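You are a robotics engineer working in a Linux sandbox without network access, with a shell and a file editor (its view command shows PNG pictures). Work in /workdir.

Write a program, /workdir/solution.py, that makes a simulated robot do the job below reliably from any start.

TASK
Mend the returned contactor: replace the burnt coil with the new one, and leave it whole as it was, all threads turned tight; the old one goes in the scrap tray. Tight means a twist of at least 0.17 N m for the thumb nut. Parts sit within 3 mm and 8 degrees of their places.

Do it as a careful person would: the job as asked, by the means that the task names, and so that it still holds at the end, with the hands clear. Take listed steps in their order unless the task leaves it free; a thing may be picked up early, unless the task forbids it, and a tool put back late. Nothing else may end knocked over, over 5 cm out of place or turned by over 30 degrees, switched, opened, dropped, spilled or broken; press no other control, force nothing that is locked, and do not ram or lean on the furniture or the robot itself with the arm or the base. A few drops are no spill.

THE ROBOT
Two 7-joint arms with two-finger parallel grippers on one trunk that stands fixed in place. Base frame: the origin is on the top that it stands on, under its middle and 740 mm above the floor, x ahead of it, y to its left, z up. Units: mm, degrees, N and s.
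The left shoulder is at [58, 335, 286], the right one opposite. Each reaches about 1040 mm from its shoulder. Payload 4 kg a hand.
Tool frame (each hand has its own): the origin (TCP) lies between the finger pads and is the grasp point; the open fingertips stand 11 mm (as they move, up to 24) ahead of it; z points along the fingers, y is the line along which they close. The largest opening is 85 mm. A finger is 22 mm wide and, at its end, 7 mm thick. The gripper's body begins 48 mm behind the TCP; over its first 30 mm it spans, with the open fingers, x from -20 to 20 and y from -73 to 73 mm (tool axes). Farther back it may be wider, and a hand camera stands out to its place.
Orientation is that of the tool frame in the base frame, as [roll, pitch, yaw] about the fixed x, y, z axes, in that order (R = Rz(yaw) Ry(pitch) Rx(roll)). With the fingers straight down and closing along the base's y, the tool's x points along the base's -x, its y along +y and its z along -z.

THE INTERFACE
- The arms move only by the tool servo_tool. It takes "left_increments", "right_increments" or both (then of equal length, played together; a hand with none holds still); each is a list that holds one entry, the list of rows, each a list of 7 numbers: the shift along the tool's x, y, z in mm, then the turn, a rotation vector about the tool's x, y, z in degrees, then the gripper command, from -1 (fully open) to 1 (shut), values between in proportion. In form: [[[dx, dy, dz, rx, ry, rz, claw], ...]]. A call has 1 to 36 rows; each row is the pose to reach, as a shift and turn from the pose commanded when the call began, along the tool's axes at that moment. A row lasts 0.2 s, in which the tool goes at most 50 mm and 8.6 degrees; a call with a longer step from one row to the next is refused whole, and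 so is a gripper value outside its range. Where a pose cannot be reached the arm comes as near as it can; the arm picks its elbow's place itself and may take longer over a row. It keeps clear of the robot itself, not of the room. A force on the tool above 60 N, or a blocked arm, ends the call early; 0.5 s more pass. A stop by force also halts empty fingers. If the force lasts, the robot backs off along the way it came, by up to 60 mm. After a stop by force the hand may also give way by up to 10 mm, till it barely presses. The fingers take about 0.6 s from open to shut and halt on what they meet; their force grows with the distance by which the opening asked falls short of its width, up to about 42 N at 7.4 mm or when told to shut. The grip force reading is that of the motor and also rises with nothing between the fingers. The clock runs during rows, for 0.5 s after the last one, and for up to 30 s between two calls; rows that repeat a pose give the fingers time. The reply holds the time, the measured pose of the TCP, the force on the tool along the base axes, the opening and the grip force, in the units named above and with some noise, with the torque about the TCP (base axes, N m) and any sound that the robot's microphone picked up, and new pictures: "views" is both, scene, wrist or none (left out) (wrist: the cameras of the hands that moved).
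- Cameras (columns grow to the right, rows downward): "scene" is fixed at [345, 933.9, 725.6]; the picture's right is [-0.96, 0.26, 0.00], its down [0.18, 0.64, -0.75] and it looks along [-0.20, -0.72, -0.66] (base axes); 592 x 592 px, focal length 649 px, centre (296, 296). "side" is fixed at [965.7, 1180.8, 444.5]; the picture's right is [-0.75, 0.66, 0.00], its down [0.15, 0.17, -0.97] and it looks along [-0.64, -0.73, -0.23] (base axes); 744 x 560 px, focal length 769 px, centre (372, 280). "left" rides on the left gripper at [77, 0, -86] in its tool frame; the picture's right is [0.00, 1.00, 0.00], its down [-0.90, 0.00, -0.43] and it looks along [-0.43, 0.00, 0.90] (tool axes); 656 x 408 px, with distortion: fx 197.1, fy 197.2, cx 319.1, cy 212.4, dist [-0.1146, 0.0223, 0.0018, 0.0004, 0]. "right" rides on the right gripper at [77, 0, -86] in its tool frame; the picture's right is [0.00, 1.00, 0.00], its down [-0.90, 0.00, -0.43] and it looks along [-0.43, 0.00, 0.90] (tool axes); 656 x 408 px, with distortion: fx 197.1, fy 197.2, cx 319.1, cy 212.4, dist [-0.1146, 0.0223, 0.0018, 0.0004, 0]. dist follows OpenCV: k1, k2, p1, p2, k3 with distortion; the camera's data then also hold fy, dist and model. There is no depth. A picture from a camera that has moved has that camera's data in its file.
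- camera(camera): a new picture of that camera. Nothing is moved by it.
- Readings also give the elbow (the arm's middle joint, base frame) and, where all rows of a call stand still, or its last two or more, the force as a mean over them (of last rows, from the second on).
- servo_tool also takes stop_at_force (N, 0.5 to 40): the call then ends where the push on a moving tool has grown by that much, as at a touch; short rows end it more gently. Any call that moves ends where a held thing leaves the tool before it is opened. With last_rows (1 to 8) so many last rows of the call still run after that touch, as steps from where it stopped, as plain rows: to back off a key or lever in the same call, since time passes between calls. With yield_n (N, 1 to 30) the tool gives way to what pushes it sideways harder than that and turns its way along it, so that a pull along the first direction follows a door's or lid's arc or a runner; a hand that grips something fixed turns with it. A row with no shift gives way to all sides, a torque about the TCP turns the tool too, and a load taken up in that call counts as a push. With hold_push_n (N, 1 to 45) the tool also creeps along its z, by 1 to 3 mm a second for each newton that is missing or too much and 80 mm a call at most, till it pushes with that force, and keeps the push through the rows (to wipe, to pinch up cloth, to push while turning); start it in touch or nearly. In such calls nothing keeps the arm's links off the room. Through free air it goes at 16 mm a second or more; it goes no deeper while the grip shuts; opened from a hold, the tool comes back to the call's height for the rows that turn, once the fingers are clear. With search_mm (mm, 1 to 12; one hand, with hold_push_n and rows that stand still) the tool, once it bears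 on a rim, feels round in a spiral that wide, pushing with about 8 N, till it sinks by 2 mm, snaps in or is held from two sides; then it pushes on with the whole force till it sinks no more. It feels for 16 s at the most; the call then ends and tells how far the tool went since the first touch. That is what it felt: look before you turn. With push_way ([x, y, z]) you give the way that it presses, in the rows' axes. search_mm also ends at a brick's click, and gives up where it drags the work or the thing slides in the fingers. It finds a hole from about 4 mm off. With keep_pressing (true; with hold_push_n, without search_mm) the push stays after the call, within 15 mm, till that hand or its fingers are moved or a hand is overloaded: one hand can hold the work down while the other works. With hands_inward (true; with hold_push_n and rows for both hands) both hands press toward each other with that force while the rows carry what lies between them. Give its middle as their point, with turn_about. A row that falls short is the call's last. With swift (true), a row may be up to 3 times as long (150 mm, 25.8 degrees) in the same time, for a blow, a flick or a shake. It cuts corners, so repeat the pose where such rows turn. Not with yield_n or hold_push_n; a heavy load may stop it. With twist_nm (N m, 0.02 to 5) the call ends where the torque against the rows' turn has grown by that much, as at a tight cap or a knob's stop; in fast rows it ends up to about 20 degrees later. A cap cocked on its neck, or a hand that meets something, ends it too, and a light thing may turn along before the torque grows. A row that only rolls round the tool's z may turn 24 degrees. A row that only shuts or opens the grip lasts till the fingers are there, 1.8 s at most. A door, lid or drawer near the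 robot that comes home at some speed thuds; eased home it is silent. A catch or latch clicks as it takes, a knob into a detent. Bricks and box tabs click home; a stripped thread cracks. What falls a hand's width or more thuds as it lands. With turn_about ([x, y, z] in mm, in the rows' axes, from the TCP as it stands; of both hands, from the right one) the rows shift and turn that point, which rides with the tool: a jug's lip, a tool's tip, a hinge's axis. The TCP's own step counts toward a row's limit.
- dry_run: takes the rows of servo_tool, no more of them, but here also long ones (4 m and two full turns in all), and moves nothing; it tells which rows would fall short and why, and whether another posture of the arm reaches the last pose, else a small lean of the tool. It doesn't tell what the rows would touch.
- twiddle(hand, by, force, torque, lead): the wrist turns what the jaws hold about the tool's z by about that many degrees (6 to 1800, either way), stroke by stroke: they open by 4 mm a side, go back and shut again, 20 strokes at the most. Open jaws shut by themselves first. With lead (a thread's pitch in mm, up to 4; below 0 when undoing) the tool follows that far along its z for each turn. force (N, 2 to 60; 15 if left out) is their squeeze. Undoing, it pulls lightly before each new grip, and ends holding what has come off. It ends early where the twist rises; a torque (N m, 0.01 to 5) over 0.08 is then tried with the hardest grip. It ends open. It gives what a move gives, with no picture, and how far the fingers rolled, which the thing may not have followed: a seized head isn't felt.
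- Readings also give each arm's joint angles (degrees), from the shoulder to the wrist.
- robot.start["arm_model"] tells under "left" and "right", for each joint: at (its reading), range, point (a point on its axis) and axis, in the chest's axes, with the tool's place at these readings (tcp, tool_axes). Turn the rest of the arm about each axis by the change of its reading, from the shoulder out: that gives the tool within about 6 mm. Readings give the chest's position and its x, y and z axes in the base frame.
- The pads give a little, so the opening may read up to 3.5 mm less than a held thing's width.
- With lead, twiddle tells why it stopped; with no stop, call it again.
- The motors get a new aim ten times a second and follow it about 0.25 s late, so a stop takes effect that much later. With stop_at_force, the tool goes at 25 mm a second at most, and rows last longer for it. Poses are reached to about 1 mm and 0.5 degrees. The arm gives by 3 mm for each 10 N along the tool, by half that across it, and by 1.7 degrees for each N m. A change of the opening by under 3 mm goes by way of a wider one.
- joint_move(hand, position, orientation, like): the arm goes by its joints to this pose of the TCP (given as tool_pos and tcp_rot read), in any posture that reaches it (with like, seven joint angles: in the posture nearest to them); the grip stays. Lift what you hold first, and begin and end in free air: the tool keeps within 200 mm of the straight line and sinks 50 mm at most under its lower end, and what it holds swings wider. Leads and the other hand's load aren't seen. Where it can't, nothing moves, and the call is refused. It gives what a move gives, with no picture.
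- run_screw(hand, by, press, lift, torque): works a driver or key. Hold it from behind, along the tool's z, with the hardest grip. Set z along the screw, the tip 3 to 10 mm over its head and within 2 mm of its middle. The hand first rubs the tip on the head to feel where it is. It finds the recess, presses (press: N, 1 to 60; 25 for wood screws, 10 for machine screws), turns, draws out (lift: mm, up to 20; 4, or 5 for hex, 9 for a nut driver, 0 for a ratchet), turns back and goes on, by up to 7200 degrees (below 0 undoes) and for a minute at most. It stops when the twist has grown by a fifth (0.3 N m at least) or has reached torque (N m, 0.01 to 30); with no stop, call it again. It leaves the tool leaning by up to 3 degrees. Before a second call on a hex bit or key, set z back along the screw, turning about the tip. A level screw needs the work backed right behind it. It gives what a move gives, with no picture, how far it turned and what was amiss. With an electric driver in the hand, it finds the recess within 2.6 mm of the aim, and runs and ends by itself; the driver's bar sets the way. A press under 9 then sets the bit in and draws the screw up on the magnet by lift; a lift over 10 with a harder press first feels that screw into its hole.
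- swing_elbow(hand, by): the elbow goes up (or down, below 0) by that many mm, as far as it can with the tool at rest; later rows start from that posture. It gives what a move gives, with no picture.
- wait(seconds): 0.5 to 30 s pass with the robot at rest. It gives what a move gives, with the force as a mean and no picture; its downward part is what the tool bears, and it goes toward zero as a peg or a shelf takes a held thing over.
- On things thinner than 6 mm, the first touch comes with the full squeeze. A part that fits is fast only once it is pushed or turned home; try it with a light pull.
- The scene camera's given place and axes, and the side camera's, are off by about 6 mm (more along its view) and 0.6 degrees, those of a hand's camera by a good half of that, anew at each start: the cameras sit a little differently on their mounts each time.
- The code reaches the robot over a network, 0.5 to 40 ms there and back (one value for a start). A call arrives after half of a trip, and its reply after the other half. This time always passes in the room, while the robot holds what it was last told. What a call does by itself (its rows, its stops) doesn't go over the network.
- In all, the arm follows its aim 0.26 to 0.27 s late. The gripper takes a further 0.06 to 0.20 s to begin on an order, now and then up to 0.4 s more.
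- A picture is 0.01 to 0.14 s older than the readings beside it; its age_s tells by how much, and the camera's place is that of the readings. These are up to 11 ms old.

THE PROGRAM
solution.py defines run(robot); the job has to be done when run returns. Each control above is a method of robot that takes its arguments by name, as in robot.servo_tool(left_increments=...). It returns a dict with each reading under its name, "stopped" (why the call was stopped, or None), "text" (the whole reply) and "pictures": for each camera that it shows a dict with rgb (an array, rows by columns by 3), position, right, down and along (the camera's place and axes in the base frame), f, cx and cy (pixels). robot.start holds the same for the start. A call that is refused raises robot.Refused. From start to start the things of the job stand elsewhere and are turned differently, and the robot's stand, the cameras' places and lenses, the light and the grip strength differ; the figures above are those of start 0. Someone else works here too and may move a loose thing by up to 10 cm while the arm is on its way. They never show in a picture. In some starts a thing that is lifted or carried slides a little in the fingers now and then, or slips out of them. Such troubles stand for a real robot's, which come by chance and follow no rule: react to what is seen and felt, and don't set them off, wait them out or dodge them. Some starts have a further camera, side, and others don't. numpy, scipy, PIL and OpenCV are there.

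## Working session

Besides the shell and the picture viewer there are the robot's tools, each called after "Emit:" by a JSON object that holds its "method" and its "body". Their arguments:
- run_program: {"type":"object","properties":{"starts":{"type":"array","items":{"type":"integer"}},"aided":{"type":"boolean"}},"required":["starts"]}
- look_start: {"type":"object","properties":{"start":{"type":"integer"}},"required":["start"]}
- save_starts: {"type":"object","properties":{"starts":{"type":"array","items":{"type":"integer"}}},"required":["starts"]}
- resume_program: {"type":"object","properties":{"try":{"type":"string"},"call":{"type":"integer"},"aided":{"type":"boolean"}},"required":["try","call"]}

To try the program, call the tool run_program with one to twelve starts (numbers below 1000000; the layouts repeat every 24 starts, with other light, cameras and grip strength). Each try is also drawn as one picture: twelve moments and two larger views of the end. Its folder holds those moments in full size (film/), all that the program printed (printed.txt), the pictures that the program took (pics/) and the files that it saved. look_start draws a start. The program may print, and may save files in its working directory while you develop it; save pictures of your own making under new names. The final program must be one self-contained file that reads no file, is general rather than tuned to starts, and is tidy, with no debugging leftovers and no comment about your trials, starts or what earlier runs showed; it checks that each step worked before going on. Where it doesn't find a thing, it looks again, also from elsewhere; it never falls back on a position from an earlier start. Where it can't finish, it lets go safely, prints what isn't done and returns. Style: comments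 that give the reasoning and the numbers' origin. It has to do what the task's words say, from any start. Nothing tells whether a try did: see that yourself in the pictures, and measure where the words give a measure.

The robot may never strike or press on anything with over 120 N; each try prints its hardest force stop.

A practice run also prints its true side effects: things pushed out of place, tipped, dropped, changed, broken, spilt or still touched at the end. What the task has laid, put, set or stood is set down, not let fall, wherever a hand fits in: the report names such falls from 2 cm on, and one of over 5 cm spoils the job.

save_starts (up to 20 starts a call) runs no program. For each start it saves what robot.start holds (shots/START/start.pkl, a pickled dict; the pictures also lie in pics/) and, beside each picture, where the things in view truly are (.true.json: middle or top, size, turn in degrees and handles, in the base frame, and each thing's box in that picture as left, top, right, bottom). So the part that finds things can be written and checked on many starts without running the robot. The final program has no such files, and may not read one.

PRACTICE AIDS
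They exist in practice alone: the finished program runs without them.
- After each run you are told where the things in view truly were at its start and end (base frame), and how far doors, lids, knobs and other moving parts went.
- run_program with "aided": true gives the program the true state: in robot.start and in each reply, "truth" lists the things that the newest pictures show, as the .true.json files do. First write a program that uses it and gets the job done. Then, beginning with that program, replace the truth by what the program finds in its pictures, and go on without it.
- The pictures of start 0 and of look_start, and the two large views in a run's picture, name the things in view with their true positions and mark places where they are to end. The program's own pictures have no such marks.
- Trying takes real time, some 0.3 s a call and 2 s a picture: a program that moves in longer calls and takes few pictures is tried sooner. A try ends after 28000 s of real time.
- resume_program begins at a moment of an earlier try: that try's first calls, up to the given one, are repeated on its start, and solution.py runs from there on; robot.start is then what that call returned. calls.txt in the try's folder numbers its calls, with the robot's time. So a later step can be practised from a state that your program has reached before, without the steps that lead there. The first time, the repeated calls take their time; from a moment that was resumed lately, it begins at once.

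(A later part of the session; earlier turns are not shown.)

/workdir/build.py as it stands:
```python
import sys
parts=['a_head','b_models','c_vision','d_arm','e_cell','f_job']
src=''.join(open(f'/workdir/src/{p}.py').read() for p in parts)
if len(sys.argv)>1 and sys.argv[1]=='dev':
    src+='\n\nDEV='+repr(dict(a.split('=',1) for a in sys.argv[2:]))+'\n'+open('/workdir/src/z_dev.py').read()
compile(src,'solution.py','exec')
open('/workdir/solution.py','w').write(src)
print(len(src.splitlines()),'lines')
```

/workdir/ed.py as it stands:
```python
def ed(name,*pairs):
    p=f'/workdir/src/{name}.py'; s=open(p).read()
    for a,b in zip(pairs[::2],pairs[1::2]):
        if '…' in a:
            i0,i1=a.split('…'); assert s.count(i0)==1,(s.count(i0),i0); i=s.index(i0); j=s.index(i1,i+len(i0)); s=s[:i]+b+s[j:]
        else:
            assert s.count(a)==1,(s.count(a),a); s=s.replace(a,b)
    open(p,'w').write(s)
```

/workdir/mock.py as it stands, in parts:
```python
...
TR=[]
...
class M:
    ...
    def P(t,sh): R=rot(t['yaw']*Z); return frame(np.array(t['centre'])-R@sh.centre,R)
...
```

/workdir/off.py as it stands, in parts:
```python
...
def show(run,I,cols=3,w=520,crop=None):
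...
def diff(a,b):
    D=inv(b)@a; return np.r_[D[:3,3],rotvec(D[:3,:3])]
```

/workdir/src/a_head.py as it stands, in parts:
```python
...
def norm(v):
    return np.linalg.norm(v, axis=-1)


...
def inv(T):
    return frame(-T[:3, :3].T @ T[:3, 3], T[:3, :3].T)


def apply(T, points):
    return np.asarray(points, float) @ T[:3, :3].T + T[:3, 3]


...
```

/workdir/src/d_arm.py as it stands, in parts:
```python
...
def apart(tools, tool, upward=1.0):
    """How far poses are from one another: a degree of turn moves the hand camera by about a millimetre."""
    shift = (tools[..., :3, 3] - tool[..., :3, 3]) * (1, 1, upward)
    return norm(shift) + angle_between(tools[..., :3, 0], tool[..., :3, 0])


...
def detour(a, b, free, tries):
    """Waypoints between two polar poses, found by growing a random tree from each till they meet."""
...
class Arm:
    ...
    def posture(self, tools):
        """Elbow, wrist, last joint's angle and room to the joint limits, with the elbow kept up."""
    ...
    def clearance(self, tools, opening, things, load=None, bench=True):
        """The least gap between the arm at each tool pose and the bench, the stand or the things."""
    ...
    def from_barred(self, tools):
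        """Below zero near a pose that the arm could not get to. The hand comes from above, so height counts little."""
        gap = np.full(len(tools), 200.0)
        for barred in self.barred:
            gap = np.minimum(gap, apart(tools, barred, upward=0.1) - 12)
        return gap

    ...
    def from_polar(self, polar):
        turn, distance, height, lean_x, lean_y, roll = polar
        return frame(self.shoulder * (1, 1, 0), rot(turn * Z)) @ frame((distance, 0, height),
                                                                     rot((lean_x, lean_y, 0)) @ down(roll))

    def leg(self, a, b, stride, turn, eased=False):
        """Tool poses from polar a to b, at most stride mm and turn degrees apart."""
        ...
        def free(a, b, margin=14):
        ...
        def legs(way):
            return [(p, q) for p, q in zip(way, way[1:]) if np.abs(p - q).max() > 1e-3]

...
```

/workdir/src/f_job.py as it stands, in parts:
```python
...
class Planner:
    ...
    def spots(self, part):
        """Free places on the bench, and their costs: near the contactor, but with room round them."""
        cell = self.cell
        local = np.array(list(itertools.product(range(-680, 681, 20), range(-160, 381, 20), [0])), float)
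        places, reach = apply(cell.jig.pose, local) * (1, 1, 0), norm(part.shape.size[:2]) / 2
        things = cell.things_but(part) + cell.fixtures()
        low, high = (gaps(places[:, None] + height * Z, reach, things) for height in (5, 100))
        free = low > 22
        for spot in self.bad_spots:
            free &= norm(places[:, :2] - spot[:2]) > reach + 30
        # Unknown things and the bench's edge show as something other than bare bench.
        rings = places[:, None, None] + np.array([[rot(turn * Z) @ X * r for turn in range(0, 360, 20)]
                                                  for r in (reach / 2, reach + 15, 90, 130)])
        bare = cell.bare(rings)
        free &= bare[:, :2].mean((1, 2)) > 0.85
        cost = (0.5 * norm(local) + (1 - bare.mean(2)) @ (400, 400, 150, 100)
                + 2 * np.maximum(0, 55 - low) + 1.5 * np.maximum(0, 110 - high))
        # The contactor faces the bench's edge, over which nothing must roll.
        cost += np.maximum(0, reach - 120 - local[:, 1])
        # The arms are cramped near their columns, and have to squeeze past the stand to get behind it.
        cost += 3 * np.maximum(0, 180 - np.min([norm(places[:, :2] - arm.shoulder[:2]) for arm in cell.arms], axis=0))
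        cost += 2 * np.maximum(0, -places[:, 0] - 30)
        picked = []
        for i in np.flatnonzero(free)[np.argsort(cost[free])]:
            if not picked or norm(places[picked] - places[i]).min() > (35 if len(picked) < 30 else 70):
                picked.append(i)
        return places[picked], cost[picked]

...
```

```bash
cd /workdir && cat mock.py && cat t25.py
```

```text
"""Kinematic mock with perfect vision: python3 mock.py LAYOUTS [drop chance] [seed]"""
from off import *
import random,traceback,builtins
def print(*a,**k):
    if VERB or not str(a[0]).startswith('Trying'): builtins.print(*a,**k)
    else: TR.append(a[0][14:])
TR=[]
import off; off.print=print
NAMES={'new coil':'new_coil','spare coil kit board':'board','scrap tray':'tray'}
VERB=False
class M:
    Refused=Fake.Refused
    def __init__(s,start): s.start=start; s.calls=0; s.t=0; s.lifts=0; s.worst={}; s.tight=[]; s.othermoves=0
    def camera(s,camera): return {'pictures':s.start['pictures']}
    def wait(s,seconds): return {'stopped':None}
    def dry_run(s,**k): return {'text':''}
    def swing_elbow(s,**k): return {}
    def servo_tool(s,stop_at_force=None,twist_nm=None,hold_push_n=None,**k):
        (key,(rows,)),=k.items(); h=key.split('_')[0]; arm=s.cell.arms[h=='right']; T0=arm.pose; stop=None; s.calls+=1
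        assert len(rows)<=36
        prev=np.eye(4); w=float(arm.reading('grip_width')); tools=[]
        for r in rows:
            D=frame(r[:3],rot(r[3:6])); d=inv(prev)@D; prev=D; a=rotvec(d[:3,:3])
            assert norm(d[:3,3])<=50 and (norm(a)<=8.6 or (norm(a[:2])<.01 and norm(a)<=24.001)),(d[:3,3],a)
            T=T0@D; w=(1-r[6])*42.5; s.t+=.2; tools.append(T)
            if arm.held:
                p=arm.held; P=T@arm.hold; low=apply(P,p.shape.hull)[:,2].min(); w=s.job.grasp.width
                inside=norm((inv(s.cell.housing.pose)@P)[:2,3]-p.seat[:2,3])<3
                floor=p.seat[2,3]+THREAD*(p.shape is NUT) if inside else 4*(TRAY.distance(apply(inv(s.cell.tray.pose),P[:3,3]*(1,1,0)))<2)
                if not inside:
                    pts,rad=arm.spheres(T[None],w); low=min(low,(pts[0,:,2]-rad).min())
                if stop_at_force and low<floor-.2 and r[2]>0: stop='touch'; break
                if s.slip and low>floor+20 and random.random()<.3: s.slip=False; s.lost=p; p.pose=P; w=(1-r[6])*42.5; stop='left the tool'; break
            elif s.job.closing: w=s.job.closing
        if twist_nm==.12: stop='twist'; T=T0
        room=arm.posture(np.array(tools))[3].min()
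        if room<-6: print('   ROOM',round(room),T[:3,3])
        g=gaps(*arm.spheres(np.array(tools),w),arm.other.links()+[arm.other.column]); s.tight.append((g.min().round(1),np.array(tools)[g.argmin()][:3,3].round().tolist(),bearing(np.array(tools)[g.argmin()][:3,0]).round(),arm.other.polar(arm.other.aim)[:2].round().tolist(),arm.held and arm.held.name))
        if arm is not s.cell.worker: s.othermoves+=1
        s.t+=.5
        return {'stopped':stop,h+'_tool_pos':T[:3,3],h+'_tcp_rot':Rotation.from_matrix(T[:3,:3]).as_euler('xyz',degrees=True),h+'_grip_width':w}
def jp(s):
    e,w,_,_=s.posture(s.pose[None]); return [s.shoulder,s.shoulder+np.sign(s.shoulder[1])*5*unit(np.cross(Z,w[0]-s.shoulder)),0,e[0],0,w[0],0]
_jp=Arm.joint_points
Arm.joint_points=lambda s: jp(s) if hasattr(s,'shoulder') else _jp(s)
Arm.elbow_drift=lambda s:0
Arm.look=lambda s:None
Cell.confirm=lambda s,i,v:0
Cell.track_contactor=lambda s,v:None
Job.check_hold=lambda s,a,v:True
Arm.untwist=lambda s,*a:None
Cell.bare=lambda s,p:(lambda l:(l[...,1]>-235)&(np.abs(l[...,0])<800))(apply(inv(s.jig.pose),p))
Job.check_seat=lambda s,*a:None
Job.draw_up=lambda s,*a:True
_take=Job.take
def take(s,part,g):
    s.closing=g.width; _take(s,part,g); s.closing=0; r=s.cell.robot; r.lifts+=1; r.slip=random.random()<r.chance
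    if VERB: print('   take',part.name,g.arm.name,part.centre,'up',part.pose[2,:3],'lean',angle_between((part.pose@g.pose)[:3,2],-Z).round())
Job.take=take
def scatter(cell,part):
    for _ in range(500):
        R=rot(random.uniform(0,360)*Z)@random.choice(part.attitudes); place=part.centre*(1,1,0)+rot(random.uniform(0,360)*Z)@X*random.uniform(20,130)
        P=resting(part,R,place); L=load_spheres(part.shape)
        if apply(inv(cell.jig.pose),place)[1]>-170 and gaps(apply(P,L[:,:3])[None],L[:,3],cell.things_but(part)+cell.fixtures())[0]>0: part.pose=P; return
def examine(s,item,point,others):
    if getattr(s.robot,'lost',None) is item: return False
    n=len(s.look_at(point,max(item.shape.radius,40)+35,3))
    if n<2: print('   VIEWS',n,item.name,point)
    item.sure=n>0; return n>0
Cell.examine=examine
def search(s,item,others=None):
    if getattr(s.robot,'lost',None) is item: s.robot.lost=None; scatter(s,item); s.robot.drops.append(f'{item.name} up{item.pose[2,:3]} at{apply(inv(s.jig.pose),item.centre)[:2].round()}')
    if not s.examine(item,item.centre,[]): raise Stuck('no view')
Cell.search=search
_nudge=Job.nudge
def nudge(s,part):
    k=len(s.planner.nudged); _nudge(s,part)
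    if len(s.planner.nudged)>k:
        _,way,top=s.planner.nudged[-1]; s.cell.robot.drops.append(f'nudge {part.name} {way} {top}'); s.cell.robot.nudges+=1
        P=shifted(part.pose,35*way); L=load_spheres(part.shape)
        if gaps(apply(P,L[:,:3])[None],L[:,3],s.cell.things_but(part)+s.cell.fixtures())[0]>-1: part.pose=P
Job.nudge=nudge
def setup(n):
    T=TRUTH[n]; r=M(ana.start(n)); r.slip=False; r.drops=[]; r.nudges=0; job=Job(r); job.closing=0; c=r.cell=job.cell; r.job=job
    def P(t,sh): R=rot(t['yaw']*Z); return frame(np.array(t['centre'])-R@sh.centre,R)
    h=T['contact head']; c.jig.pose=frame((*h['centre'][:2],0),rot(h['yaw']*Z)); c.place_housing(c.jig.pose)
    for k,a in NAMES.items():
        if k in T: it=getattr(c,a); it.pose=P(T[k],it.shape)
    if 'coil change leaflet' in T:
        t=T['coil change leaflet']; R=rot(t['yaw']*Z); c.leaflet.pose=frame(np.array([*t['centre'][:2],0])+R@(0,-95,0),R@LEAFLET_LEAN); c.easel.pose=c.leaflet.pose@frame(R=LEAFLET_LEAN.T)
    for p in c.contactor()[2:]: p.sure=True
    above=np.array([c.housing.pose@frame((x,0,z),down(0)) for x in (-34,34) for z in (58,200)])
    c.worker=max(c.arms,key=lambda arm:-np.abs(norm(above[:,:2,3]-arm.shoulder[:2])-480).max())
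    return r,job
TRUTH={n:ana.truth(n) for n in ana.S}
FILL={'scrap tray':{2:(51,156,65),3:(125,140,-124),5:(134,86,97),8:(94,-188,-97),11:(94,170,-141),18:(40,490,96),17:(80,150,-120),20:(70,140,-150),10:(110,-150,-70),13:(80,-170,-100),16:(120,-160,-90),21:(90,-140,-110),22:(100,-180,-60)},
'coil change leaflet':{0:(-119,270,89),2:(-225,-208,105),5:(-193,-302,102),18:(-261,281,86),14:(-130,230,90)},
'spare coil kit board':{3:(558,629,-171),5:(81,-517,125),8:(88,453,-90),11:(434,621,-147),18:(57,-141,116)}}
for k,d in FILL.items():
    for n,(x,y,a) in d.items(): TRUTH[n].setdefault(k,dict(centre=[x,y,15 if 'tray' in k else 4],yaw=a))
if __name__=='__main__':
    L=ana.S if sys.argv[1]=='all' else [int(x) for x in sys.argv[1].split(',')]; VERB=len(L)==1
    for n in L:
        random.seed(n*1000+int(sys.argv[3]) if len(sys.argv)>3 else 0)
        miss=[k for k in ('contact head','new coil','scrap tray') if k not in TRUTH[n]]
        if miss: print(n,'no truth for',miss); continue
        r,job=setup(n); r.chance=float(sys.argv[2]) if len(sys.argv)>2 else 0; t0=time.time(); res='ok'
        try:
            for t in job.tasks()[1:]: job.persist(*t[1:],tries=12)
            job.let_go()
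        except Stuck as e: res=f'STUCK {t[0]}: {e} LAST {r.drops[-1:]}'
        except Exception: res=traceback.format_exc()[-700:]
        print(n,job.cell.worker.name,res,'lifts',r.lifts,'drops',len(r.drops),'nudges',r.nudges,'t',round(r.t),'cpu',round(time.time()-t0),'tight',min(r.tight,default=[0])[0],'other',r.othermoves,'strokes',[job.nut_grasp(k)[1] for k in job.cell.nuts] if res=='ok' else '',{t:TR.count(t) for t in TR if 'slipped' not in t},flush=True); TR.clear(); VERB and print(*sorted(r.tight,key=lambda t:t[0])[:12],sep='\n')
import glob,re,numpy as np
for f in sorted(glob.glob('runs/0[23]*/log.txt')):
    L=open(f).read().splitlines()
    for i,l in enumerate(L):
        if 'PRINT Trying again: a part slipped' in l:
            j=max(k for k in range(i) if ' servo ' in L[k])
            if 'FORCED' in L[j-1]: continue
            k=max(k for k in range(j) if '> take(' in L[k])
            t0=float(L[k].split()[0]); name=re.search(r'take\((.*?),',L[k])[1]
            p0=re.search(r'-> \[(.*?)\]',L[k+1])[1]
            m=re.search(r'n=(\d+) \[(.*?)\].*?-> \[(.*?)\]',L[j]); row=re.search(r'row (\d+)',L[j])
            where=L[j+1].split('!')[1].split()[0] if '!' in L[j+1] else '?'
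            nx=[x for x in L[i:] if '< locate' in x][:1]
            end=re.search(r'c=\[(.*?)\].*?tilt (\S+)',nx[0]) if nx else None
            a=lambda s: np.array(s.split(),float)
            print(f.split('/')[1], name, where, 'dt %.1f'%(float(L[j].split()[0])-t0), 'moved',(a(m[3])-a(p0)).round(), 'z',a(m[3])[2].round(), 'row',row and row[1],'/',m[1], 'landed %.0f from hand, tilt %s'%(np.linalg.norm((a(end[1])-a(m[3]))[:2]),end[2]) if end else '')
```

```bash
cd /workdir && python3 t25.py; python3 - <<'EOF'
s=open('mock.py').read()
s=s.replace("""                inside=norm((inv""","""                e=s.edge.setdefault(p.name[:5],[999,0,0]); e[0]=min(e[0],round(apply(inv(s.cell.jig.pose),P[:3,3])[1]+235)); e[1]+=norm(d[:2,3]); e[2]=max(e[2],round(low))
                inside=norm((inv""").replace("s.othermoves=0\n","s.othermoves=0; s.edge={}\n",1)
s=s.replace("flush=True); TR.clear()","'\\n    edge/len/height',{k:[int(x) for x in v] for k,v in r.edge.items()},flush=True); TR.clear()")
open('mock.py','w').write(s)
EOF
OMP_NUM_THREADS=1 python3 mock.py all 2>&1 | cut -c1-200
```

```text
021_start3 thumb nut set_down dt 14.4 moved [ 96. -46. -95.] z 40.0 row 10 / 10 landed 7 from hand, tilt 0.0
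021_start3 burnt coil lift dt 5.7 moved [-1.  0. 81.] z 139.0 row 8 / 9 landed 2 from hand, tilt 179.1
021_start3 head lift dt 3.1 moved [ 0. -1. 56.] z 90.0 row None / 6 landed 43 from hand, tilt 90.0
021_start3 head lift dt 3.0 moved [ 1. -0. 57.] z 104.0 row None / 6 landed 34 from hand, tilt 90.0
021_start3 head lift dt 3.5 moved [ 2. -0. 55.] z 104.0 row 6 / 6 landed 15 from hand, tilt 90.0
023_start18 armature set_down dt 9.8 moved [  62. -205.  139.] z 228.0 row 15 / 36 landed 205 from hand, tilt 180.0
023_start3 armature lift dt 4.8 moved [-1. -2. 70.] z 159.0 row 7 / 7 landed 20 from hand, tilt 100.1
023_start3 armature lift dt 3.3 moved [-1.  1. 55.] z 90.0 row 6 / 6 landed 32 from hand, tilt 163.8
025_start0 armature lift dt 3.5 moved [-0.  0. 55.] z 96.0 row 6 / 6 landed 33 from hand, tilt 62.2
025_start0 thumb nut lift dt 3.2 moved [ 0. -1. 57.] z 84.0 row None / 6 landed 41 from hand, tilt 180.0
025_start13 head set_down dt 8.0 moved [  37. -160.   43.] z 135.0 row 12 / 14 landed 22 from hand, tilt 0.0
025_start14 new coil lift dt 3.3 moved [ 0. -0. 55.] z 94.0 row 6 / 6 landed 8 from hand, tilt 12.7
027_start0 thumb nut set_down dt 11.9 moved [ 100. -194.  -17.] z 118.0 row 13 / 15 landed 95 from hand, tilt 90.0
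027_start0 new coil lift dt 3.6 moved [-0. -1. 55.] z 93.0 row 6 / 6 landed 2 from hand, tilt 12.9
027_start0 armature insert dt 6.2 moved [-129.  -61.  131.] z 171.0 row 13 / 13 landed 135 from hand, tilt 64.3
027_start10 head insert dt 5.3 moved [ -2.  35. 137.] z 173.0 row 9 / 17 landed 76 from hand, tilt 0.0
027_start2 new coil lift dt 6.1 moved [-0. -2. 96.] z 152.0 row 9 / 9 
028_start17 new coil insert dt 6.2 moved [-10. -18. 131.] z 171.0 row 8 / 20 landed 89 from hand, tilt 90.0
028_start2 thumb nut lift dt 4.2 moved [ 0. -0. 60.] z 87.0 row 3 / 3 landed 53 from hand, tilt 90.0
028_start21 new coil insert dt 5.7 moved [-31. -53. 137.] z 170.0 row 10 / 15 landed 104 from hand, tilt 76.6
031_start1 burnt coil lift dt 3.5 moved [-0.  0. 24.] z 81.0 row None / 8 landed 1 from hand, tilt 0.3
031_start12 armature insert dt 6.3 moved [ -14. -157.  136.] z 176.0 row 13 / 16 landed 183 from hand, tilt 143.6
031_start2 thumb nut set_down dt 11.7 moved [142. -31. -28.] z 108.0 row 12 / 13 landed 9 from hand, tilt 0.0
031_start2 new coil insert dt 6.0 moved [-50.  27. 208.] z 240.0 row 12 / 22 landed 53 from hand, tilt 90.0
036_start26 burnt coil set_down dt 9.2 moved [168.  80. 106.] z 164.0 row 11 / 27 
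036_start35 head lift dt 5.3 moved [-0.  2. 67.] z 159.0 row 6 / 6 landed 2 from hand, tilt 0.3
036_start37 armature lift dt 3.3 moved [-2. -1. 50.] z 90.0 row 6 / 6 landed 1 from hand, tilt 0.0
0 right Traceback (most recent call last):
  File "/workdir/mock.py", line 110, in <module>
    for t in job.tasks()[1:]: job.persist(*t[1:],tries=12)
                              ~~~~~~~~~~~^^^^^^^^^^^^^^^^^
  File "/workdir/src/f_job.py", line 297, in persist
    return action(*arguments)
  File "/workdir/src/f_job.py", line 652, in tighten
    rest = np.mean([cell.call('wait', seconds=0.5)[f'{arm.name}_ft_torque'][2] for _ in range(4)])
                    ~~~~~~~~~~~~~~~~~~~~~~~~~~~~~~^^^^^^^^^^^^^^^^^^^^^^^^^
KeyError: 'right_ft_torque'
 lifts 11 drops 0 nudges 0 t 542 cpu 14 tight 3.4 other 40 strokes  {} 
    edge/len/height {'thumb': [115, 699, 137], 'head': [75, 375, 137], 'armat': [215, 931, 208], 'burnt': [130, 411, 133], 'new c': [196, 309, 157]}
1 left Traceback (most recent call last):
  File "/workdir/mock.py", line 110, in <module>
    for t in job.tasks()[1:]: job.persist(*t[1:],tries=12)
                              ~~~~~~~~~~~^^^^^^^^^^^^^^^^^
  File "/workdir/src/f_job.py", line 297, in persist
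    return action(*arguments)
  File "/workdir/src/f_job.py", line 652, in tighten
    rest = np.mean([cell.call('wait', seconds=0.5)[f'{arm.name}_ft_torque'][2] for _ in range(4)])
                    ~~~~~~~~~~~~~~~~~~~~~~~~~~~~~~^^^^^^^^^^^^^^^^^^^^^^^^^
KeyError: 'left_ft_torque'
 lifts 9 drops 0 nudges 0 t 436 cpu 5 tight 25.5 other 3 strokes  {} 
    edge/len/height {'thumb': [135, 667, 162], 'head': [235, 868, 274], 'armat': [235, 764, 137], 'burnt': [235, 399, 130], 'new c': [235, 162, 137]}
2 left Traceback (most recent call last):
  File "/workdir/mock.py", line 110, in <module>
    for t in job.tasks()[1:]: job.persist(*t[1:],tries=12)
                              ~~~~~~~~~~~^^^^^^^^^^^^^^^^^
  File "/workdir/src/f_job.py", line 297, in persist
    return action(*arguments)
  File "/workdir/src/f_job.py", line 652, in tighten
    rest = np.mean([cell.call('wait', seconds=0.5)[f'{arm.name}_ft_torque'][2] for _ in range(4)])
                    ~~~~~~~~~~~~~~~~~~~~~~~~~~~~~~^^^^^^^^^^^^^^^^^^^^^^^^^
KeyError: 'left_ft_torque'
 lifts 10 drops 0 nudges 0 t 486 cpu 11 tight 4.6 other 20 strokes  {} 
    edge/len/height {'thumb': [95, 515, 137], 'head': [115, 564, 132], 'armat': [235, 351, 132], 'burnt': [70, 493, 130], 'new c': [74, 517, 191]}
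3 left Traceback (most recent call last):
  File "/workdir/mock.py", line 110, in <module>
    for t in job.tasks()[1:]: job.persist(*t[1:],tries=12)
                              ~~~~~~~~~~~^^^^^^^^^^^^^^^^^
  File "/workdir/src/f_job.py", line 297, in persist
    return action(*arguments)
  File "/workdir/src/f_job.py", line 652, in tighten
    rest = np.mean([cell.call('wait', seconds=0.5)[f'{arm.name}_ft_torque'][2] for _ in range(4)])
                    ~~~~~~~~~~~~~~~~~~~~~~~~~~~~~~^^^^^^^^^^^^^^^^^^^^^^^^^
KeyError: 'left_ft_torque'
 lifts 9 drops 0 nudges 0 t 407 cpu 3 tight 76.6 other 2 strokes  {} 
    edge/len/height {'thumb': [135, 676, 162], 'head': [235, 418, 137], 'armat': [235, 301, 137], 'burnt': [231, 398, 130], 'new c': [116, 485, 137]}
4 right Traceback (most recent call last):
  File "/workdir/mock.py", line 110, in <module>
    for t in job.tasks()[1:]: job.persist(*t[1:],tries=12)
                              ~~~~~~~~~~~^^^^^^^^^^^^^^^^^
  File "/workdir/src/f_job.py", line 297, in persist
    return action(*arguments)
  File "/workdir/src/f_job.py", line 652, in tighten
    rest = np.mean([cell.call('wait', seconds=0.5)[f'{arm.name}_ft_torque'][2] for _ in range(4)])
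                    ~~~~~~~~~~~~~~~~~~~~~~~~~~~~~~^^^^^^^^^^^^^^^^^^^^^^^^^
KeyError: 'right_ft_torque'
 lifts 10 drops 0 nudges 0 t 455 cpu 6 tight 3.2 other 11 strokes  {} 
    edge/len/height {'thumb': [185, 613, 137], 'head': [235, 730, 137], 'armat': [235, 427, 137], 'burnt': [195, 389, 130], 'new c': [235, 395, 137]}
5 left Traceback (most recent call last):
  File "/workdir/mock.py", line 110, in <module>
    for t in job.tasks()[1:]: job.persist(*t[1:],tries=12)
                              ~~~~~~~~~~~^^^^^^^^^^^^^^^^^
  File "/workdir/src/f_job.py", line 297, in persist
    return action(*arguments)
  File "/workdir/src/f_job.py", line 652, in tighten
    rest = np.mean([cell.call('wait', seconds=0.5)[f'{arm.name}_ft_torque'][2] for _ in range(4)])
                    ~~~~~~~~~~~~~~~~~~~~~~~~~~~~~~^^^^^^^^^^^^^^^^^^^^^^^^^
KeyError: 'left_ft_torque'
 lifts 11 drops 0 nudges 0 t 513 cpu 14 tight 4.8 other 20 strokes  {} 
    edge/len/height {'thumb': [95, 515, 137], 'head': [233, 918, 277], 'armat': [235, 346, 132], 'burnt': [160, 301, 130], 'new c': [76, 508, 207]}
6 left Traceback (most recent call last):
  File "/workdir/mock.py", line 110, in <module>
    for t in job.tasks()[1:]: job.persist(*t[1:],tries=12)
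                              ~~~~~~~~~~~^^^^^^^^^^^^^^^^^
  File "/workdir/src/f_job.py", line 297, in persist
    return action(*arguments)
  File "/workdir/src/f_job.py", line 652, in tighten
    rest = np.mean([cell.call('wait', seconds=0.5)[f'{arm.name}_ft_torque'][2] for _ in range(4)])
                    ~~~~~~~~~~~~~~~~~~~~~~~~~~~~~~^^^^^^^^^^^^^^^^^^^^^^^^^
KeyError: 'left_ft_torque'
 lifts 9 drops 0 nudges 0 t 427 cpu 4 tight 18.2 other 3 strokes  {} 
    edge/len/height {'thumb': [135, 615, 162], 'head': [235, 502, 137], 'armat': [235, 723, 137], 'burnt': [212, 416, 130], 'new c': [164, 416, 137]}
7 left Traceback (most recent call last):
  File "/workdir/mock.py", line 110, in <module>
    for t in job.tasks()[1:]: job.persist(*t[1:],tries=12)
                              ~~~~~~~~~~~^^^^^^^^^^^^^^^^^
  File "/workdir/src/f_job.py", line 297, in persist
    return action(*arguments)
  File "/workdir/src/f_job.py", line 652, in tighten
    rest = np.mean([cell.call('wait', seconds=0.5)[f'{arm.name}_ft_torque'][2] for _ in range(4)])
                    ~~~~~~~~~~~~~~~~~~~~~~~~~~~~~~^^^^^^^^^^^^^^^^^^^^^^^^^
KeyError: 'left_ft_torque'
 lifts 9 drops 0 nudges 0 t 419 cpu 4 tight 109.5 other 2 strokes  {} 
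    edge/len/height {'thumb': [185, 576, 137], 'head': [235, 894, 137], 'armat': [235, 357, 137], 'burnt': [235, 408, 130], 'new c': [235, 586, 132]}
8 right Traceback (most recent call last):
  File "/workdir/mock.py", line 110, in <module>
    for t in job.tasks()[1:]: job.persist(*t[1:],tries=12)
                              ~~~~~~~~~~~^^^^^^^^^^^^^^^^^
  File "/workdir/src/f_job.py", line 297, in persist
    return action(*arguments)
  File "/workdir/src/f_job.py", line 652, in tighten
    rest = np.mean([cell.call('wait', seconds=0.5)[f'{arm.name}_ft_torque'][2] for _ in range(4)])
                    ~~~~~~~~~~~~~~~~~~~~~~~~~~~~~~^^^^^^^^^^^^^^^^^^^^^^^^^
KeyError: 'right_ft_torque'
 lifts 10 drops 0 nudges 0 t 483 cpu 9 tight 3.4 other 22 strokes  {} 
    edge/len/height {'thumb': [185, 562, 137], 'head': [235, 789, 274], 'armat': [95, 396, 138], 'burnt': [187, 400, 130], 'new c': [234, 473, 180]}
9 left Traceback (most recent call last):
  File "/workdir/mock.py", line 110, in <module>
    for t in job.tasks()[1:]: job.persist(*t[1:],tries=12)
                              ~~~~~~~~~~~^^^^^^^^^^^^^^^^^
  File "/workdir/src/f_job.py", line 297, in persist
    return action(*arguments)
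  File "/workdir/src/f_job.py", line 652, in tighten
    rest = np.mean([cell.call('wait', seconds=0.5)[f'{arm.name}_ft_torque'][2] for _ in range(4)])
                    ~~~~~~~~~~~~~~~~~~~~~~~~~~~~~~^^^^^^^^^^^^^^^^^^^^^^^^^
KeyError: 'left_ft_torque'
 lifts 9 drops 0 nudges 0 t 434 cpu 4 tight 43.0 other 2 strokes  {} 
    edge/len/height {'thumb': [185, 512, 137], 'head': [235, 972, 204], 'armat': [235, 740, 137], 'burnt': [235, 418, 130], 'new c': [119, 203, 137]}
10 right Traceback (most recent call last):
  File "/workdir/mock.py", line 110, in <module>
    for t in job.tasks()[1:]: job.persist(*t[1:],tries=12)
                              ~~~~~~~~~~~^^^^^^^^^^^^^^^^^
  File "/workdir/src/f_job.py", line 297, in persist
    return action(*arguments)
  File "/workdir/src/f_job.py", line 652, in tighten
    rest = np.mean([cell.call('wait', seconds=0.5)[f'{arm.name}_ft_torque'][2] for _ in range(4)])
                    ~~~~~~~~~~~~~~~~~~~~~~~~~~~~~~^^^^^^^^^^^^^^^^^^^^^^^^^
KeyError: 'right_ft_torque'
 lifts 10 drops 0 nudges 0 t 457 cpu 7 tight 3.3 other 8 strokes  {} 
    edge/len/height {'thumb': [185, 591, 137], 'head': [235, 955, 137], 'armat': [235, 339, 137], 'burnt': [206, 346, 130], 'new c': [235, 329, 137]}
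11 left Traceback (most recent call last):
  File "/workdir/mock.py", line 110, in <module>
    for t in job.tasks()[1:]: job.persist(*t[1:],tries=12)
                              ~~~~~~~~~~~^^^^^^^^^^^^^^^^^
  File "/workdir/src/f_job.py", line 297, in persist
    return action(*arguments)
  File "/workdir/src/f_job.py", line 652, in tighten
    rest = np.mean([cell.call('wait', seconds=0.5)[f'{arm.name}_ft_torque'][2] for _ in range(4)])
                    ~~~~~~~~~~~~~~~~~~~~~~~~~~~~~~^^^^^^^^^^^^^^^^^^^^^^^^^
KeyError: 'left_ft_torque'
 lifts 9 drops 0 nudges 0 t 410 cpu 3 tight 83.9 other 2 strokes  {} 
    edge/len/height {'thumb': [135, 535, 137], 'head': [235, 496, 137], 'armat': [235, 636, 137], 'burnt': [235, 371, 130], 'new c': [235, 176, 137]}
12 left Traceback (most recent call last):
  File "/workdir/mock.py", line 110, in <module>
    for t in job.tasks()[1:]: job.persist(*t[1:],tries=12)
                              ~~~~~~~~~~~^^^^^^^^^^^^^^^^^
  File "/workdir/src/f_job.py", line 297, in persist
    return action(*arguments)
  File "/workdir/src/f_job.py", line 652, in tighten
    rest = np.mean([cell.call('wait', seconds=0.5)[f'{arm.name}_ft_torque'][2] for _ in range(4)])
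                    ~~~~~~~~~~~~~~~~~~~~~~~~~~~~~~^^^^^^^^^^^^^^^^^^^^^^^^^
KeyError: 'left_ft_torque'
 lifts 9 drops 0 nudges 0 t 422 cpu 3 tight 85.4 other 1 strokes  {} 
    edge/len/height {'thumb': [185, 693, 162], 'head': [235, 779, 137], 'armat': [135, 360, 137], 'burnt': [228, 381, 130], 'new c': [112, 206, 132]}
13 right Traceback (most recent call last):
  File "/workdir/mock.py", line 110, in <module>
    for t in job.tasks()[1:]: job.persist(*t[1:],tries=12)
                              ~~~~~~~~~~~^^^^^^^^^^^^^^^^^
  File "/workdir/src/f_job.py", line 297, in persist
    return action(*arguments)
  File "/workdir/src/f_job.py", line 652, in tighten
    rest = np.mean([cell.call('wait', seconds=0.5)[f'{arm.name}_ft_torque'][2] for _ in range(4)])
                    ~~~~~~~~~~~~~~~~~~~~~~~~~~~~~~^^^^^^^^^^^^^^^^^^^^^^^^^
KeyError: 'right_ft_torque'
 lifts 10 drops 0 nudges 0 t 449 cpu 7 tight 3.2 other 9 strokes  {} 
    edge/len/height {'thumb': [185, 610, 137], 'head': [235, 728, 137], 'armat': [235, 300, 137], 'burnt': [173, 396, 157], 'new c': [234, 572, 180]}
14 right Traceback (most recent call last):
  File "/workdir/mock.py", line 110, in <module>
    for t in job.tasks()[1:]: job.persist(*t[1:],tries=12)
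                              ~~~~~~~~~~~^^^^^^^^^^^^^^^^^
  File "/workdir/src/f_job.py", line 297, in persist
    return action(*arguments)
  File "/workdir/src/f_job.py", line 652, in tighten
    rest = np.mean([cell.call('wait', seconds=0.5)[f'{arm.name}_ft_torque'][2] for _ in range(4)])
                    ~~~~~~~~~~~~~~~~~~~~~~~~~~~~~~^^^^^^^^^^^^^^^^^^^^^^^^^
KeyError: 'right_ft_torque'
 lifts 10 drops 0 nudges 0 t 475 cpu 12 tight 3.6 other 25 strokes  {} 
    edge/len/height {'thumb': [115, 699, 137], 'head': [75, 375, 137], 'armat': [215, 373, 132], 'burnt': [163, 361, 141], 'new c': [235, 479, 270]}
16 right Traceback (most recent call last):
  File "/workdir/mock.py", line 110, in <module>
    for t in job.tasks()[1:]: job.persist(*t[1:],tries=12)
                              ~~~~~~~~~~~^^^^^^^^^^^^^^^^^
  File "/workdir/src/f_job.py", line 297, in persist
    return action(*arguments)
  File "/workdir/src/f_job.py", line 652, in tighten
    rest = np.mean([cell.call('wait', seconds=0.5)[f'{arm.name}_ft_torque'][2] for _ in range(4)])
                    ~~~~~~~~~~~~~~~~~~~~~~~~~~~~~~^^^^^^^^^^^^^^^^^^^^^^^^^
KeyError: 'right_ft_torque'
 lifts 10 drops 0 nudges 0 t 468 cpu 7 tight 3.3 other 11 strokes  {} 
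    edge/len/height {'thumb': [185, 664, 137], 'head': [235, 1031, 137], 'armat': [95, 396, 138], 'burnt': [215, 341, 130], 'new c': [234, 400, 180]}
17 left Traceback (most recent call last):
  File "/workdir/mock.py", line 110, in <module>
    for t in job.tasks()[1:]: job.persist(*t[1:],tries=12)
                              ~~~~~~~~~~~^^^^^^^^^^^^^^^^^
  File "/workdir/src/f_job.py", line 297, in persist
    return action(*arguments)
  File "/workdir/src/f_job.py", line 652, in tighten
    rest = np.mean([cell.call('wait', seconds=0.5)[f'{arm.name}_ft_torque'][2] for _ in range(4)])
                    ~~~~~~~~~~~~~~~~~~~~~~~~~~~~~~^^^^^^^^^^^^^^^^^^^^^^^^^
KeyError: 'left_ft_torque'
 lifts 9 drops 0 nudges 0 t 419 cpu 3 tight 42.3 other 2 strokes  {} 
    edge/len/height {'thumb': [135, 586, 162], 'head': [235, 811, 137], 'armat': [235, 470, 137], 'burnt': [235, 381, 130], 'new c': [235, 376, 137]}
18 right Traceback (most recent call last):
  File "/workdir/mock.py", line 110, in <module>
    for t in job.tasks()[1:]: job.persist(*t[1:],tries=12)
                              ~~~~~~~~~~~^^^^^^^^^^^^^^^^^
  File "/workdir/src/f_job.py", line 297, in persist
    return action(*arguments)
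  File "/workdir/src/f_job.py", line 652, in tighten
    rest = np.mean([cell.call('wait', seconds=0.5)[f'{arm.name}_ft_torque'][2] for _ in range(4)])
                    ~~~~~~~~~~~~~~~~~~~~~~~~~~~~~~^^^^^^^^^^^^^^^^^^^^^^^^^
KeyError: 'right_ft_torque'
 lifts 11 drops 0 nudges 0 t 528 cpu 21 tight 6.9 other 24 strokes  {} 
    edge/len/height {'thumb': [95, 505, 279], 'head': [95, 456, 154], 'armat': [75, 1177, 179], 'burnt': [52, 984, 214], 'new c': [159, 280, 157]}
19 left Traceback (most recent call last):
  File "/workdir/mock.py", line 110, in <module>
    for t in job.tasks()[1:]: job.persist(*t[1:],tries=12)
                              ~~~~~~~~~~~^^^^^^^^^^^^^^^^^
  File "/workdir/src/f_job.py", line 297, in persist
    return action(*arguments)
  File "/workdir/src/f_job.py", line 652, in tighten
    rest = np.mean([cell.call('wait', seconds=0.5)[f'{arm.name}_ft_torque'][2] for _ in range(4)])
                    ~~~~~~~~~~~~~~~~~~~~~~~~~~~~~~^^^^^^^^^^^^^^^^^^^^^^^^^
KeyError: 'left_ft_torque'
 lifts 9 drops 0 nudges 0 t 425 cpu 3 tight 34.5 other 2 strokes  {} 
    edge/len/height {'thumb': [185, 561, 137], 'head': [235, 780, 137], 'armat': [235, 301, 137], 'burnt': [196, 433, 130], 'new c': [173, 257, 137]}
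20 left Traceback (most recent call last):
  File "/workdir/mock.py", line 110, in <module>
    for t in job.tasks()[1:]: job.persist(*t[1:],tries=12)
                              ~~~~~~~~~~~^^^^^^^^^^^^^^^^^
  File "/workdir/src/f_job.py", line 297, in persist
    return action(*arguments)
  File "/workdir/src/f_job.py", line 652, in tighten
    rest = np.mean([cell.call('wait', seconds=0.5)[f'{arm.name}_ft_torque'][2] for _ in range(4)])
                    ~~~~~~~~~~~~~~~~~~~~~~~~~~~~~~^^^^^^^^^^^^^^^^^^^^^^^^^
KeyError: 'left_ft_torque'
 lifts 10 drops 0 nudges 0 t 461 cpu 5 tight 37.8 other 14 strokes  {} 
    edge/len/height {'thumb': [135, 592, 137], 'head': [235, 722, 137], 'armat': [235, 522, 132], 'burnt': [235, 423, 130], 'new c': [235, 176, 137]}
21 right Traceback (most recent call last):
  File "/workdir/mock.py", line 110, in <module>
    for t in job.tasks()[1:]: job.persist(*t[1:],tries=12)
                              ~~~~~~~~~~~^^^^^^^^^^^^^^^^^
  File "/workdir/src/f_job.py", line 297, in persist
    return action(*arguments)
  File "/workdir/src/f_job.py", line 652, in tighten
    rest = np.mean([cell.call('wait', seconds=0.5)[f'{arm.name}_ft_torque'][2] for _ in range(4)])
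                    ~~~~~~~~~~~~~~~~~~~~~~~~~~~~~~^^^^^^^^^^^^^^^^^^^^^^^^^
KeyError: 'right_ft_torque'
 lifts 10 drops 0 nudges 0 t 471 cpu 6 tight 3.3 other 24 strokes  {} 
    edge/len/height {'thumb': [185, 608, 137], 'head': [235, 768, 137], 'armat': [235, 333, 137], 'burnt': [185, 344, 157], 'new c': [235, 434, 137]}
22 right Traceback (most recent call last):
  File "/workdir/mock.py", line 110, in <module>
    for t in job.tasks()[1:]: job.persist(*t[1:],tries=12)
                              ~~~~~~~~~~~^^^^^^^^^^^^^^^^^
  File "/workdir/src/f_job.py", line 297, in persist
    return action(*arguments)
  File "/workdir/src/f_job.py", line 652, in tighten
    rest = np.mean([cell.call('wait', seconds=0.5)[f'{arm.name}_ft_torque'][2] for _ in range(4)])
                    ~~~~~~~~~~~~~~~~~~~~~~~~~~~~~~^^^^^^^^^^^^^^^^^^^^^^^^^
KeyError: 'right_ft_torque'
 lifts 10 drops 0 nudges 0 t 513 cpu 12 tight 3.2 other 30 strokes  {} 
    edge/len/height {'thumb': [185, 670, 137], 'head': [235, 595, 154], 'armat': [95, 396, 138], 'burnt': [193, 392, 130], 'new c': [235, 1442, 277]}
23 left Traceback (most recent call last):
  File "/workdir/mock.py", line 110, in <module>
    for t in job.tasks()[1:]: job.persist(*t[1:],tries=12)
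                              ~~~~~~~~~~~^^^^^^^^^^^^^^^^^
  File "/workdir/src/f_job.py", line 297, in persist
    return action(*arguments)
  File "/workdir/src/f_job.py", line 652, in tighten
    rest = np.mean([cell.call('wait', seconds=0.5)[f'{arm.name}_ft_torque'][2] for _ in range(4)])
                    ~~~~~~~~~~~~~~~~~~~~~~~~~~~~~~^^^^^^^^^^^^^^^^^^^^^^^^^
KeyError: 'left_ft_torque'
 lifts 10 drops 0 nudges 0 t 466 cpu 7 tight 55.5 other 16 strokes  {} 
    edge/len/height {'thumb': [135, 560, 137], 'head': [235, 724, 137], 'armat': [231, 519, 132], 'burnt': [234, 420, 130], 'new c': [235, 277, 137]}
```

```bash
cd /workdir && sed -i "s/def wait(s,seconds): return {'stopped':None}/def wait(s,seconds): return {'stopped':None,'left_ft_torque':[0,0,0],'right_ft_torque':[0,0,0]}/; s/Job.draw_up=lambda s,\*a:True/Job.draw_up=lambda s,*a:FIRM/" mock.py && python3 - <<'EOF'
s=open('mock.py').read()
s=s.replace("""'\\n    edge/len/height',{k:[int(x) for x in v] for k,v in r.edge.items()}""","""'edge',[v[0] for v in r.edge.values()],'len',int(sum(v[1] for v in r.edge.values())),'h',[v[2] for v in r.edge.values()]""")
open('mock.py','w').write(s)
from ed import ed
ed('f_job','''        cost += np.maximum(0, reach - 120 - local[:, 1])
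''','''        cost += 2 * np.maximum(0, -30 - local[:, 1])
''')
EOF
(OMP_NUM_THREADS=1 python3 mock.py 0,1,2,3,4,5,6,7,8,9,10 > m1.txt 2>&1 &  OMP_NUM_THREADS=1 python3 mock.py 11,12,13,14,16,17,18,19,20,21,22,23 > m2.txt 2>&1; wait); cat m1.txt m2.txt | cut -c1-220
```

```text
0 right ok lifts 12 drops 0 nudges 0 t 698 cpu 17 tight 3.4 other 39 strokes [120.0, 216.0] {} edge [169, 95, 135, 130, 235] len 3120 h [212, 204, 137, 133, 347]
1 left ok lifts 10 drops 0 nudges 0 t 574 cpu 5 tight 25.5 other 3 strokes [216.0, 216.0] {} edge [185, 235, 235, 235, 235] len 2903 h [137, 274, 137, 130, 137]
2 left ok lifts 11 drops 0 nudges 0 t 675 cpu 16 tight 4.6 other 28 strokes [216.0, 72.0] {} edge [135, 95, 235, 70, -28] len 3119 h [132, 132, 150, 130, 132]
3 left ok lifts 10 drops 0 nudges 0 t 575 cpu 4 tight 90.8 other 2 strokes [216.0, 216.0] {} edge [185, 235, 215, 231, 116] len 3353 h [162, 137, 137, 130, 137]
4 right ok lifts 11 drops 0 nudges 0 t 603 cpu 7 tight -3.0 other 13 strokes [216.0, 168.0] {} edge [185, 235, 235, 195, 235] len 2861 h [137, 137, 137, 130, 137]
5 left ok lifts 12 drops 0 nudges 0 t 718 cpu 17 tight 4.8 other 37 strokes [216.0, 72.0] {} edge [-57, 95, 135, 160, -42] len 4120 h [261, 132, 132, 130, 347]
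6 left ok lifts 10 drops 0 nudges 0 t 577 cpu 4 tight 35.9 other 3 strokes [216.0, 216.0] {} edge [185, 235, 215, 212, 164] len 3003 h [162, 204, 137, 130, 137]
7 left ok lifts 10 drops 0 nudges 0 t 561 cpu 4 tight 109.5 other 2 strokes [216.0, 216.0] {} edge [185, 235, 235, 235, 235] len 3028 h [137, 137, 137, 130, 132]
8 right ok lifts 11 drops 0 nudges 0 t 645 cpu 10 tight -2.9 other 22 strokes [216.0, 168.0] {} edge [185, 235, 235, 187, 234] len 3603 h [137, 274, 340, 130, 180]
9 left ok lifts 10 drops 0 nudges 0 t 576 cpu 4 tight 43.0 other 2 strokes [216.0, 216.0] {} edge [185, 235, 235, 235, 119] len 3033 h [137, 204, 137, 130, 137]
10 right ok lifts 11 drops 0 nudges 0 t 604 cpu 8 tight -3.0 other 10 strokes [216.0, 168.0] {} edge [185, 235, 235, 206, 235] len 2837 h [137, 137, 137, 130, 137]
11 left ok lifts 10 drops 0 nudges 0 t 557 cpu 4 tight 83.9 other 2 strokes [216.0, 216.0] {} edge [185, 235, 235, 235, 235] len 3035 h [137, 137, 137, 130, 137]
12 left ok lifts 10 drops 0 nudges 0 t 561 cpu 4 tight 74.0 other 1 strokes [216.0, 216.0] {} edge [185, 235, 235, 228, 112] len 2965 h [162, 137, 137, 130, 132]
13 right ok lifts 11 drops 0 nudges 0 t 599 cpu 9 tight -3.1 other 11 strokes [216.0, 168.0] {} edge [185, 235, 235, 173, 234] len 2893 h [137, 137, 137, 157, 180]
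14 right ok lifts 12 drops 0 nudges 0 t 664 cpu 20 tight 3.6 other 25 strokes [120.0, 216.0] {} edge [185, 115, 135, 163, 235] len 3204 h [162, 299, 137, 141, 268]
16 right ok lifts 11 drops 0 nudges 0 t 611 cpu 8 tight -2.9 other 11 strokes [216.0, 168.0] {} edge [185, 235, 235, 215, 234] len 3574 h [137, 137, 137, 130, 180]
17 left ok lifts 10 drops 0 nudges 0 t 561 cpu 4 tight 45.2 other 2 strokes [216.0, 216.0] {} edge [185, 235, 235, 235, 235] len 2997 h [137, 137, 137, 130, 137]
18 right ok lifts 13 drops 0 nudges 0 t 691 cpu 26 tight 6.9 other 25 strokes [120.0, 216.0] {} edge [115, 141, 235, 19, 159] len 3528 h [228, 306, 132, 216, 157]
19 left ok lifts 10 drops 0 nudges 0 t 567 cpu 4 tight 34.5 other 2 strokes [216.0, 216.0] {} edge [185, 235, 235, 196, 173] len 2576 h [137, 137, 137, 130, 137]
20 left ok lifts 11 drops 0 nudges 0 t 611 cpu 5 tight 37.8 other 14 strokes [216.0, 216.0] {} edge [185, 235, 235, 235, 235] len 3235 h [137, 137, 132, 130, 137]
21 right ok lifts 11 drops 0 nudges 0 t 619 cpu 7 tight -3.0 other 26 strokes [216.0, 168.0] {} edge [185, 235, 235, 185, 235] len 2800 h [137, 137, 137, 157, 137]
22 right ok lifts 11 drops 0 nudges 0 t 653 cpu 14 tight -3.1 other 26 strokes [216.0, 168.0] {} edge [185, 235, 235, 193, 235] len 4044 h [137, 154, 270, 130, 277]
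23 left ok lifts 11 drops 0 nudges 0 t 619 cpu 8 tight 54.0 other 16 strokes [216.0, 216.0] {} edge [185, 235, 231, 234, 235] len 3195 h [137, 154, 132, 130, 137]
```

```bash
cd /workdir && python3 - <<'EOF'
from ed import ed
ed('d_arm','''        def free(a, b, margin=14):…        def raised''','''        def free(a, b, margin=14, brink=-np.inf):
            tools = np.array([self.from_polar(a), *self.leg(a, b, 12, 6)])
            _, _, roll, room = self.posture(tools)
            if room.min() < slack or np.abs(np.diff(roll)).max() > 45 or self.from_barred(tools).min() < barred:
                return False
            if self.held and self.cell.from_edge(tools[:, :3, 3]).min() < brink:
                return False
            # Near either end the way may be as tight as that end is.
            needed = np.minimum(margin, (end_gaps - 2 + apart(tools[:, None], ends) / 30).min(1))
            return (self.clearance(tools, opening, things, load) >= needed).all()

''','''        for way in ways:
            if all(free(p, q) for p, q in legs(way)):…    # -- moving''','''        # If it can be, a part is carried well inside the bench's edge, in case it slips.
        tests = [functools.partial(free, brink=min(90, *self.cell.from_edge(ends[:, :3, 3]) - 15))] if self.held else []
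        for test in [*tests, free]:
            way = next((way for way in ways if all(test(p, q) for p, q in legs(way))), None) or detour(a, b, test, patience)
            if way:
                return legs(way)
        return None

''')
ed('e_cell','''    def on_bench(self, point):…    def on_jig''','''    def from_edge(self, points):
        """How far inside the bench's front edge: the jig faces it from about 235 mm, as the pictures show."""
        return apply(inv(self.jig.pose), points)[..., 1] + 235

    def on_bench(self, point):
        """Whether a point is worth a look: inside the bounds, and not far beyond the edge."""
        if self.jig.pose is None:
            return True
        along, back, _ = apply(inv(self.jig.pose), point)
        return -750 < along < 1050 and back < 500 and self.from_edge(point) > -95

''')
ed('f_job','''        # The contactor faces the bench's edge, over which nothing must roll.
        cost += 2 * np.maximum(0, -30 - local[:, 1])
''','''        cost += 2 * np.maximum(0, 205 - cell.from_edge(places))    # a dropped part may roll that far
''')
EOF
OMP_NUM_THREADS=1 python3 mock.py 2,5,18 > m1.txt 2>&1 &  OMP_NUM_THREADS=1 python3 mock.py 4 > m2.txt 2>&1; wait; cat m1.txt m2.txt | cut -c1-220
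```

```text
2 left ok lifts 11 drops 0 nudges 0 t 676 cpu 17 tight 4.6 other 28 strokes [216.0, 72.0] {} edge [135, 95, 235, 235, 96] len 2882 h [132, 132, 150, 246, 214]
5 left ok lifts 12 drops 0 nudges 0 t 721 cpu 19 tight 4.8 other 37 strokes [216.0, 72.0] {} edge [185, 95, 135, 160, 85] len 3687 h [261, 132, 132, 130, 347]
18 right ok lifts 13 drops 0 nudges 0 t 696 cpu 31 tight 6.9 other 26 strokes [120.0, 216.0] {} edge [115, 141, 235, 94, 159] len 3432 h [228, 306, 132, 281, 157]
   take thumb nut right [140.  141.  116.7] up [0. 0. 1.] lean 0.0
   take thumb nut right [140.  209.  116.7] up [0. 0. 1.] lean 0.0
   take head right [140.  175.   79.1] up [0. 0. 1.] lean 0.0
   take armature right [140.  175.   70.1] up [0. 0. 1.] lean 0.0
   take burnt coil right [138.5 175.   40.5] up [0. 0. 1.] lean 0.0
   take new coil right [197. 409.  17.] up [0. 0. 1.] lean 15.0
   take new coil right [240.  335.   15.6] up [0. 0. 1.] lean 0.0
   take armature right [300.   55.   21.1] up [ 0. -0.  1.] lean 0.0
   take head right [ 320.  -125.    23.1] up [ 0. -0.  1.] lean 0.0
   take thumb nut right [280.  155.    8.6] up [0. 0. 1.] lean 0.0
   take thumb nut right [220.   -5.    8.6] up [ 0. -0.  1.] lean 0.0
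4 right ok lifts 11 drops 0 nudges 0 t 603 cpu 8 tight -3.0 other 13 strokes [216.0, 168.0] {} edge [185, 235, 235, 195, 235] len 2861 h [137, 137, 137, 130, 137]
(np.float64(-3.0), [140.0, 209.0, 186.0], np.float64(96.0), [120.0, 380.0], None)
(np.float64(-1.4), [140.0, 209.0, 171.0], np.float64(96.0), [120.0, 380.0], None)
(np.float64(3.2), [140.0, 209.0, 130.0], np.float64(96.0), [135.0, 380.0], None)
(np.float64(3.2), [140.0, 209.0, 130.0], np.float64(96.0), [135.0, 380.0], None)
(np.float64(3.2), [140.0, 209.0, 131.0], np.float64(96.0), [135.0, 380.0], None)
(np.float64(3.2), [140.0, 209.0, 131.0], np.float64(96.0), [135.0, 380.0], None)
(np.float64(3.2), [140.0, 209.0, 132.0], np.float64(96.0), [135.0, 380.0], None)
(np.float64(3.2), [140.0, 209.0, 132.0], np.float64(96.0), [135.0, 380.0], None)
(np.float64(3.2), [140.0, 209.0, 133.0], np.float64(96.0), [135.0, 380.0], None)
(np.float64(3.2), [140.0, 209.0, 133.0], np.float64(96.0), [135.0, 380.0], None)
(np.float64(3.2), [140.0, 209.0, 134.0], np.float64(96.0), [135.0, 380.0], None)
(np.float64(3.2), [140.0, 209.0, 134.0], np.float64(96.0), [135.0, 380.0], None)
```

```bash
cd /workdir && python3 build.py
```

```text
2244 lines
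```

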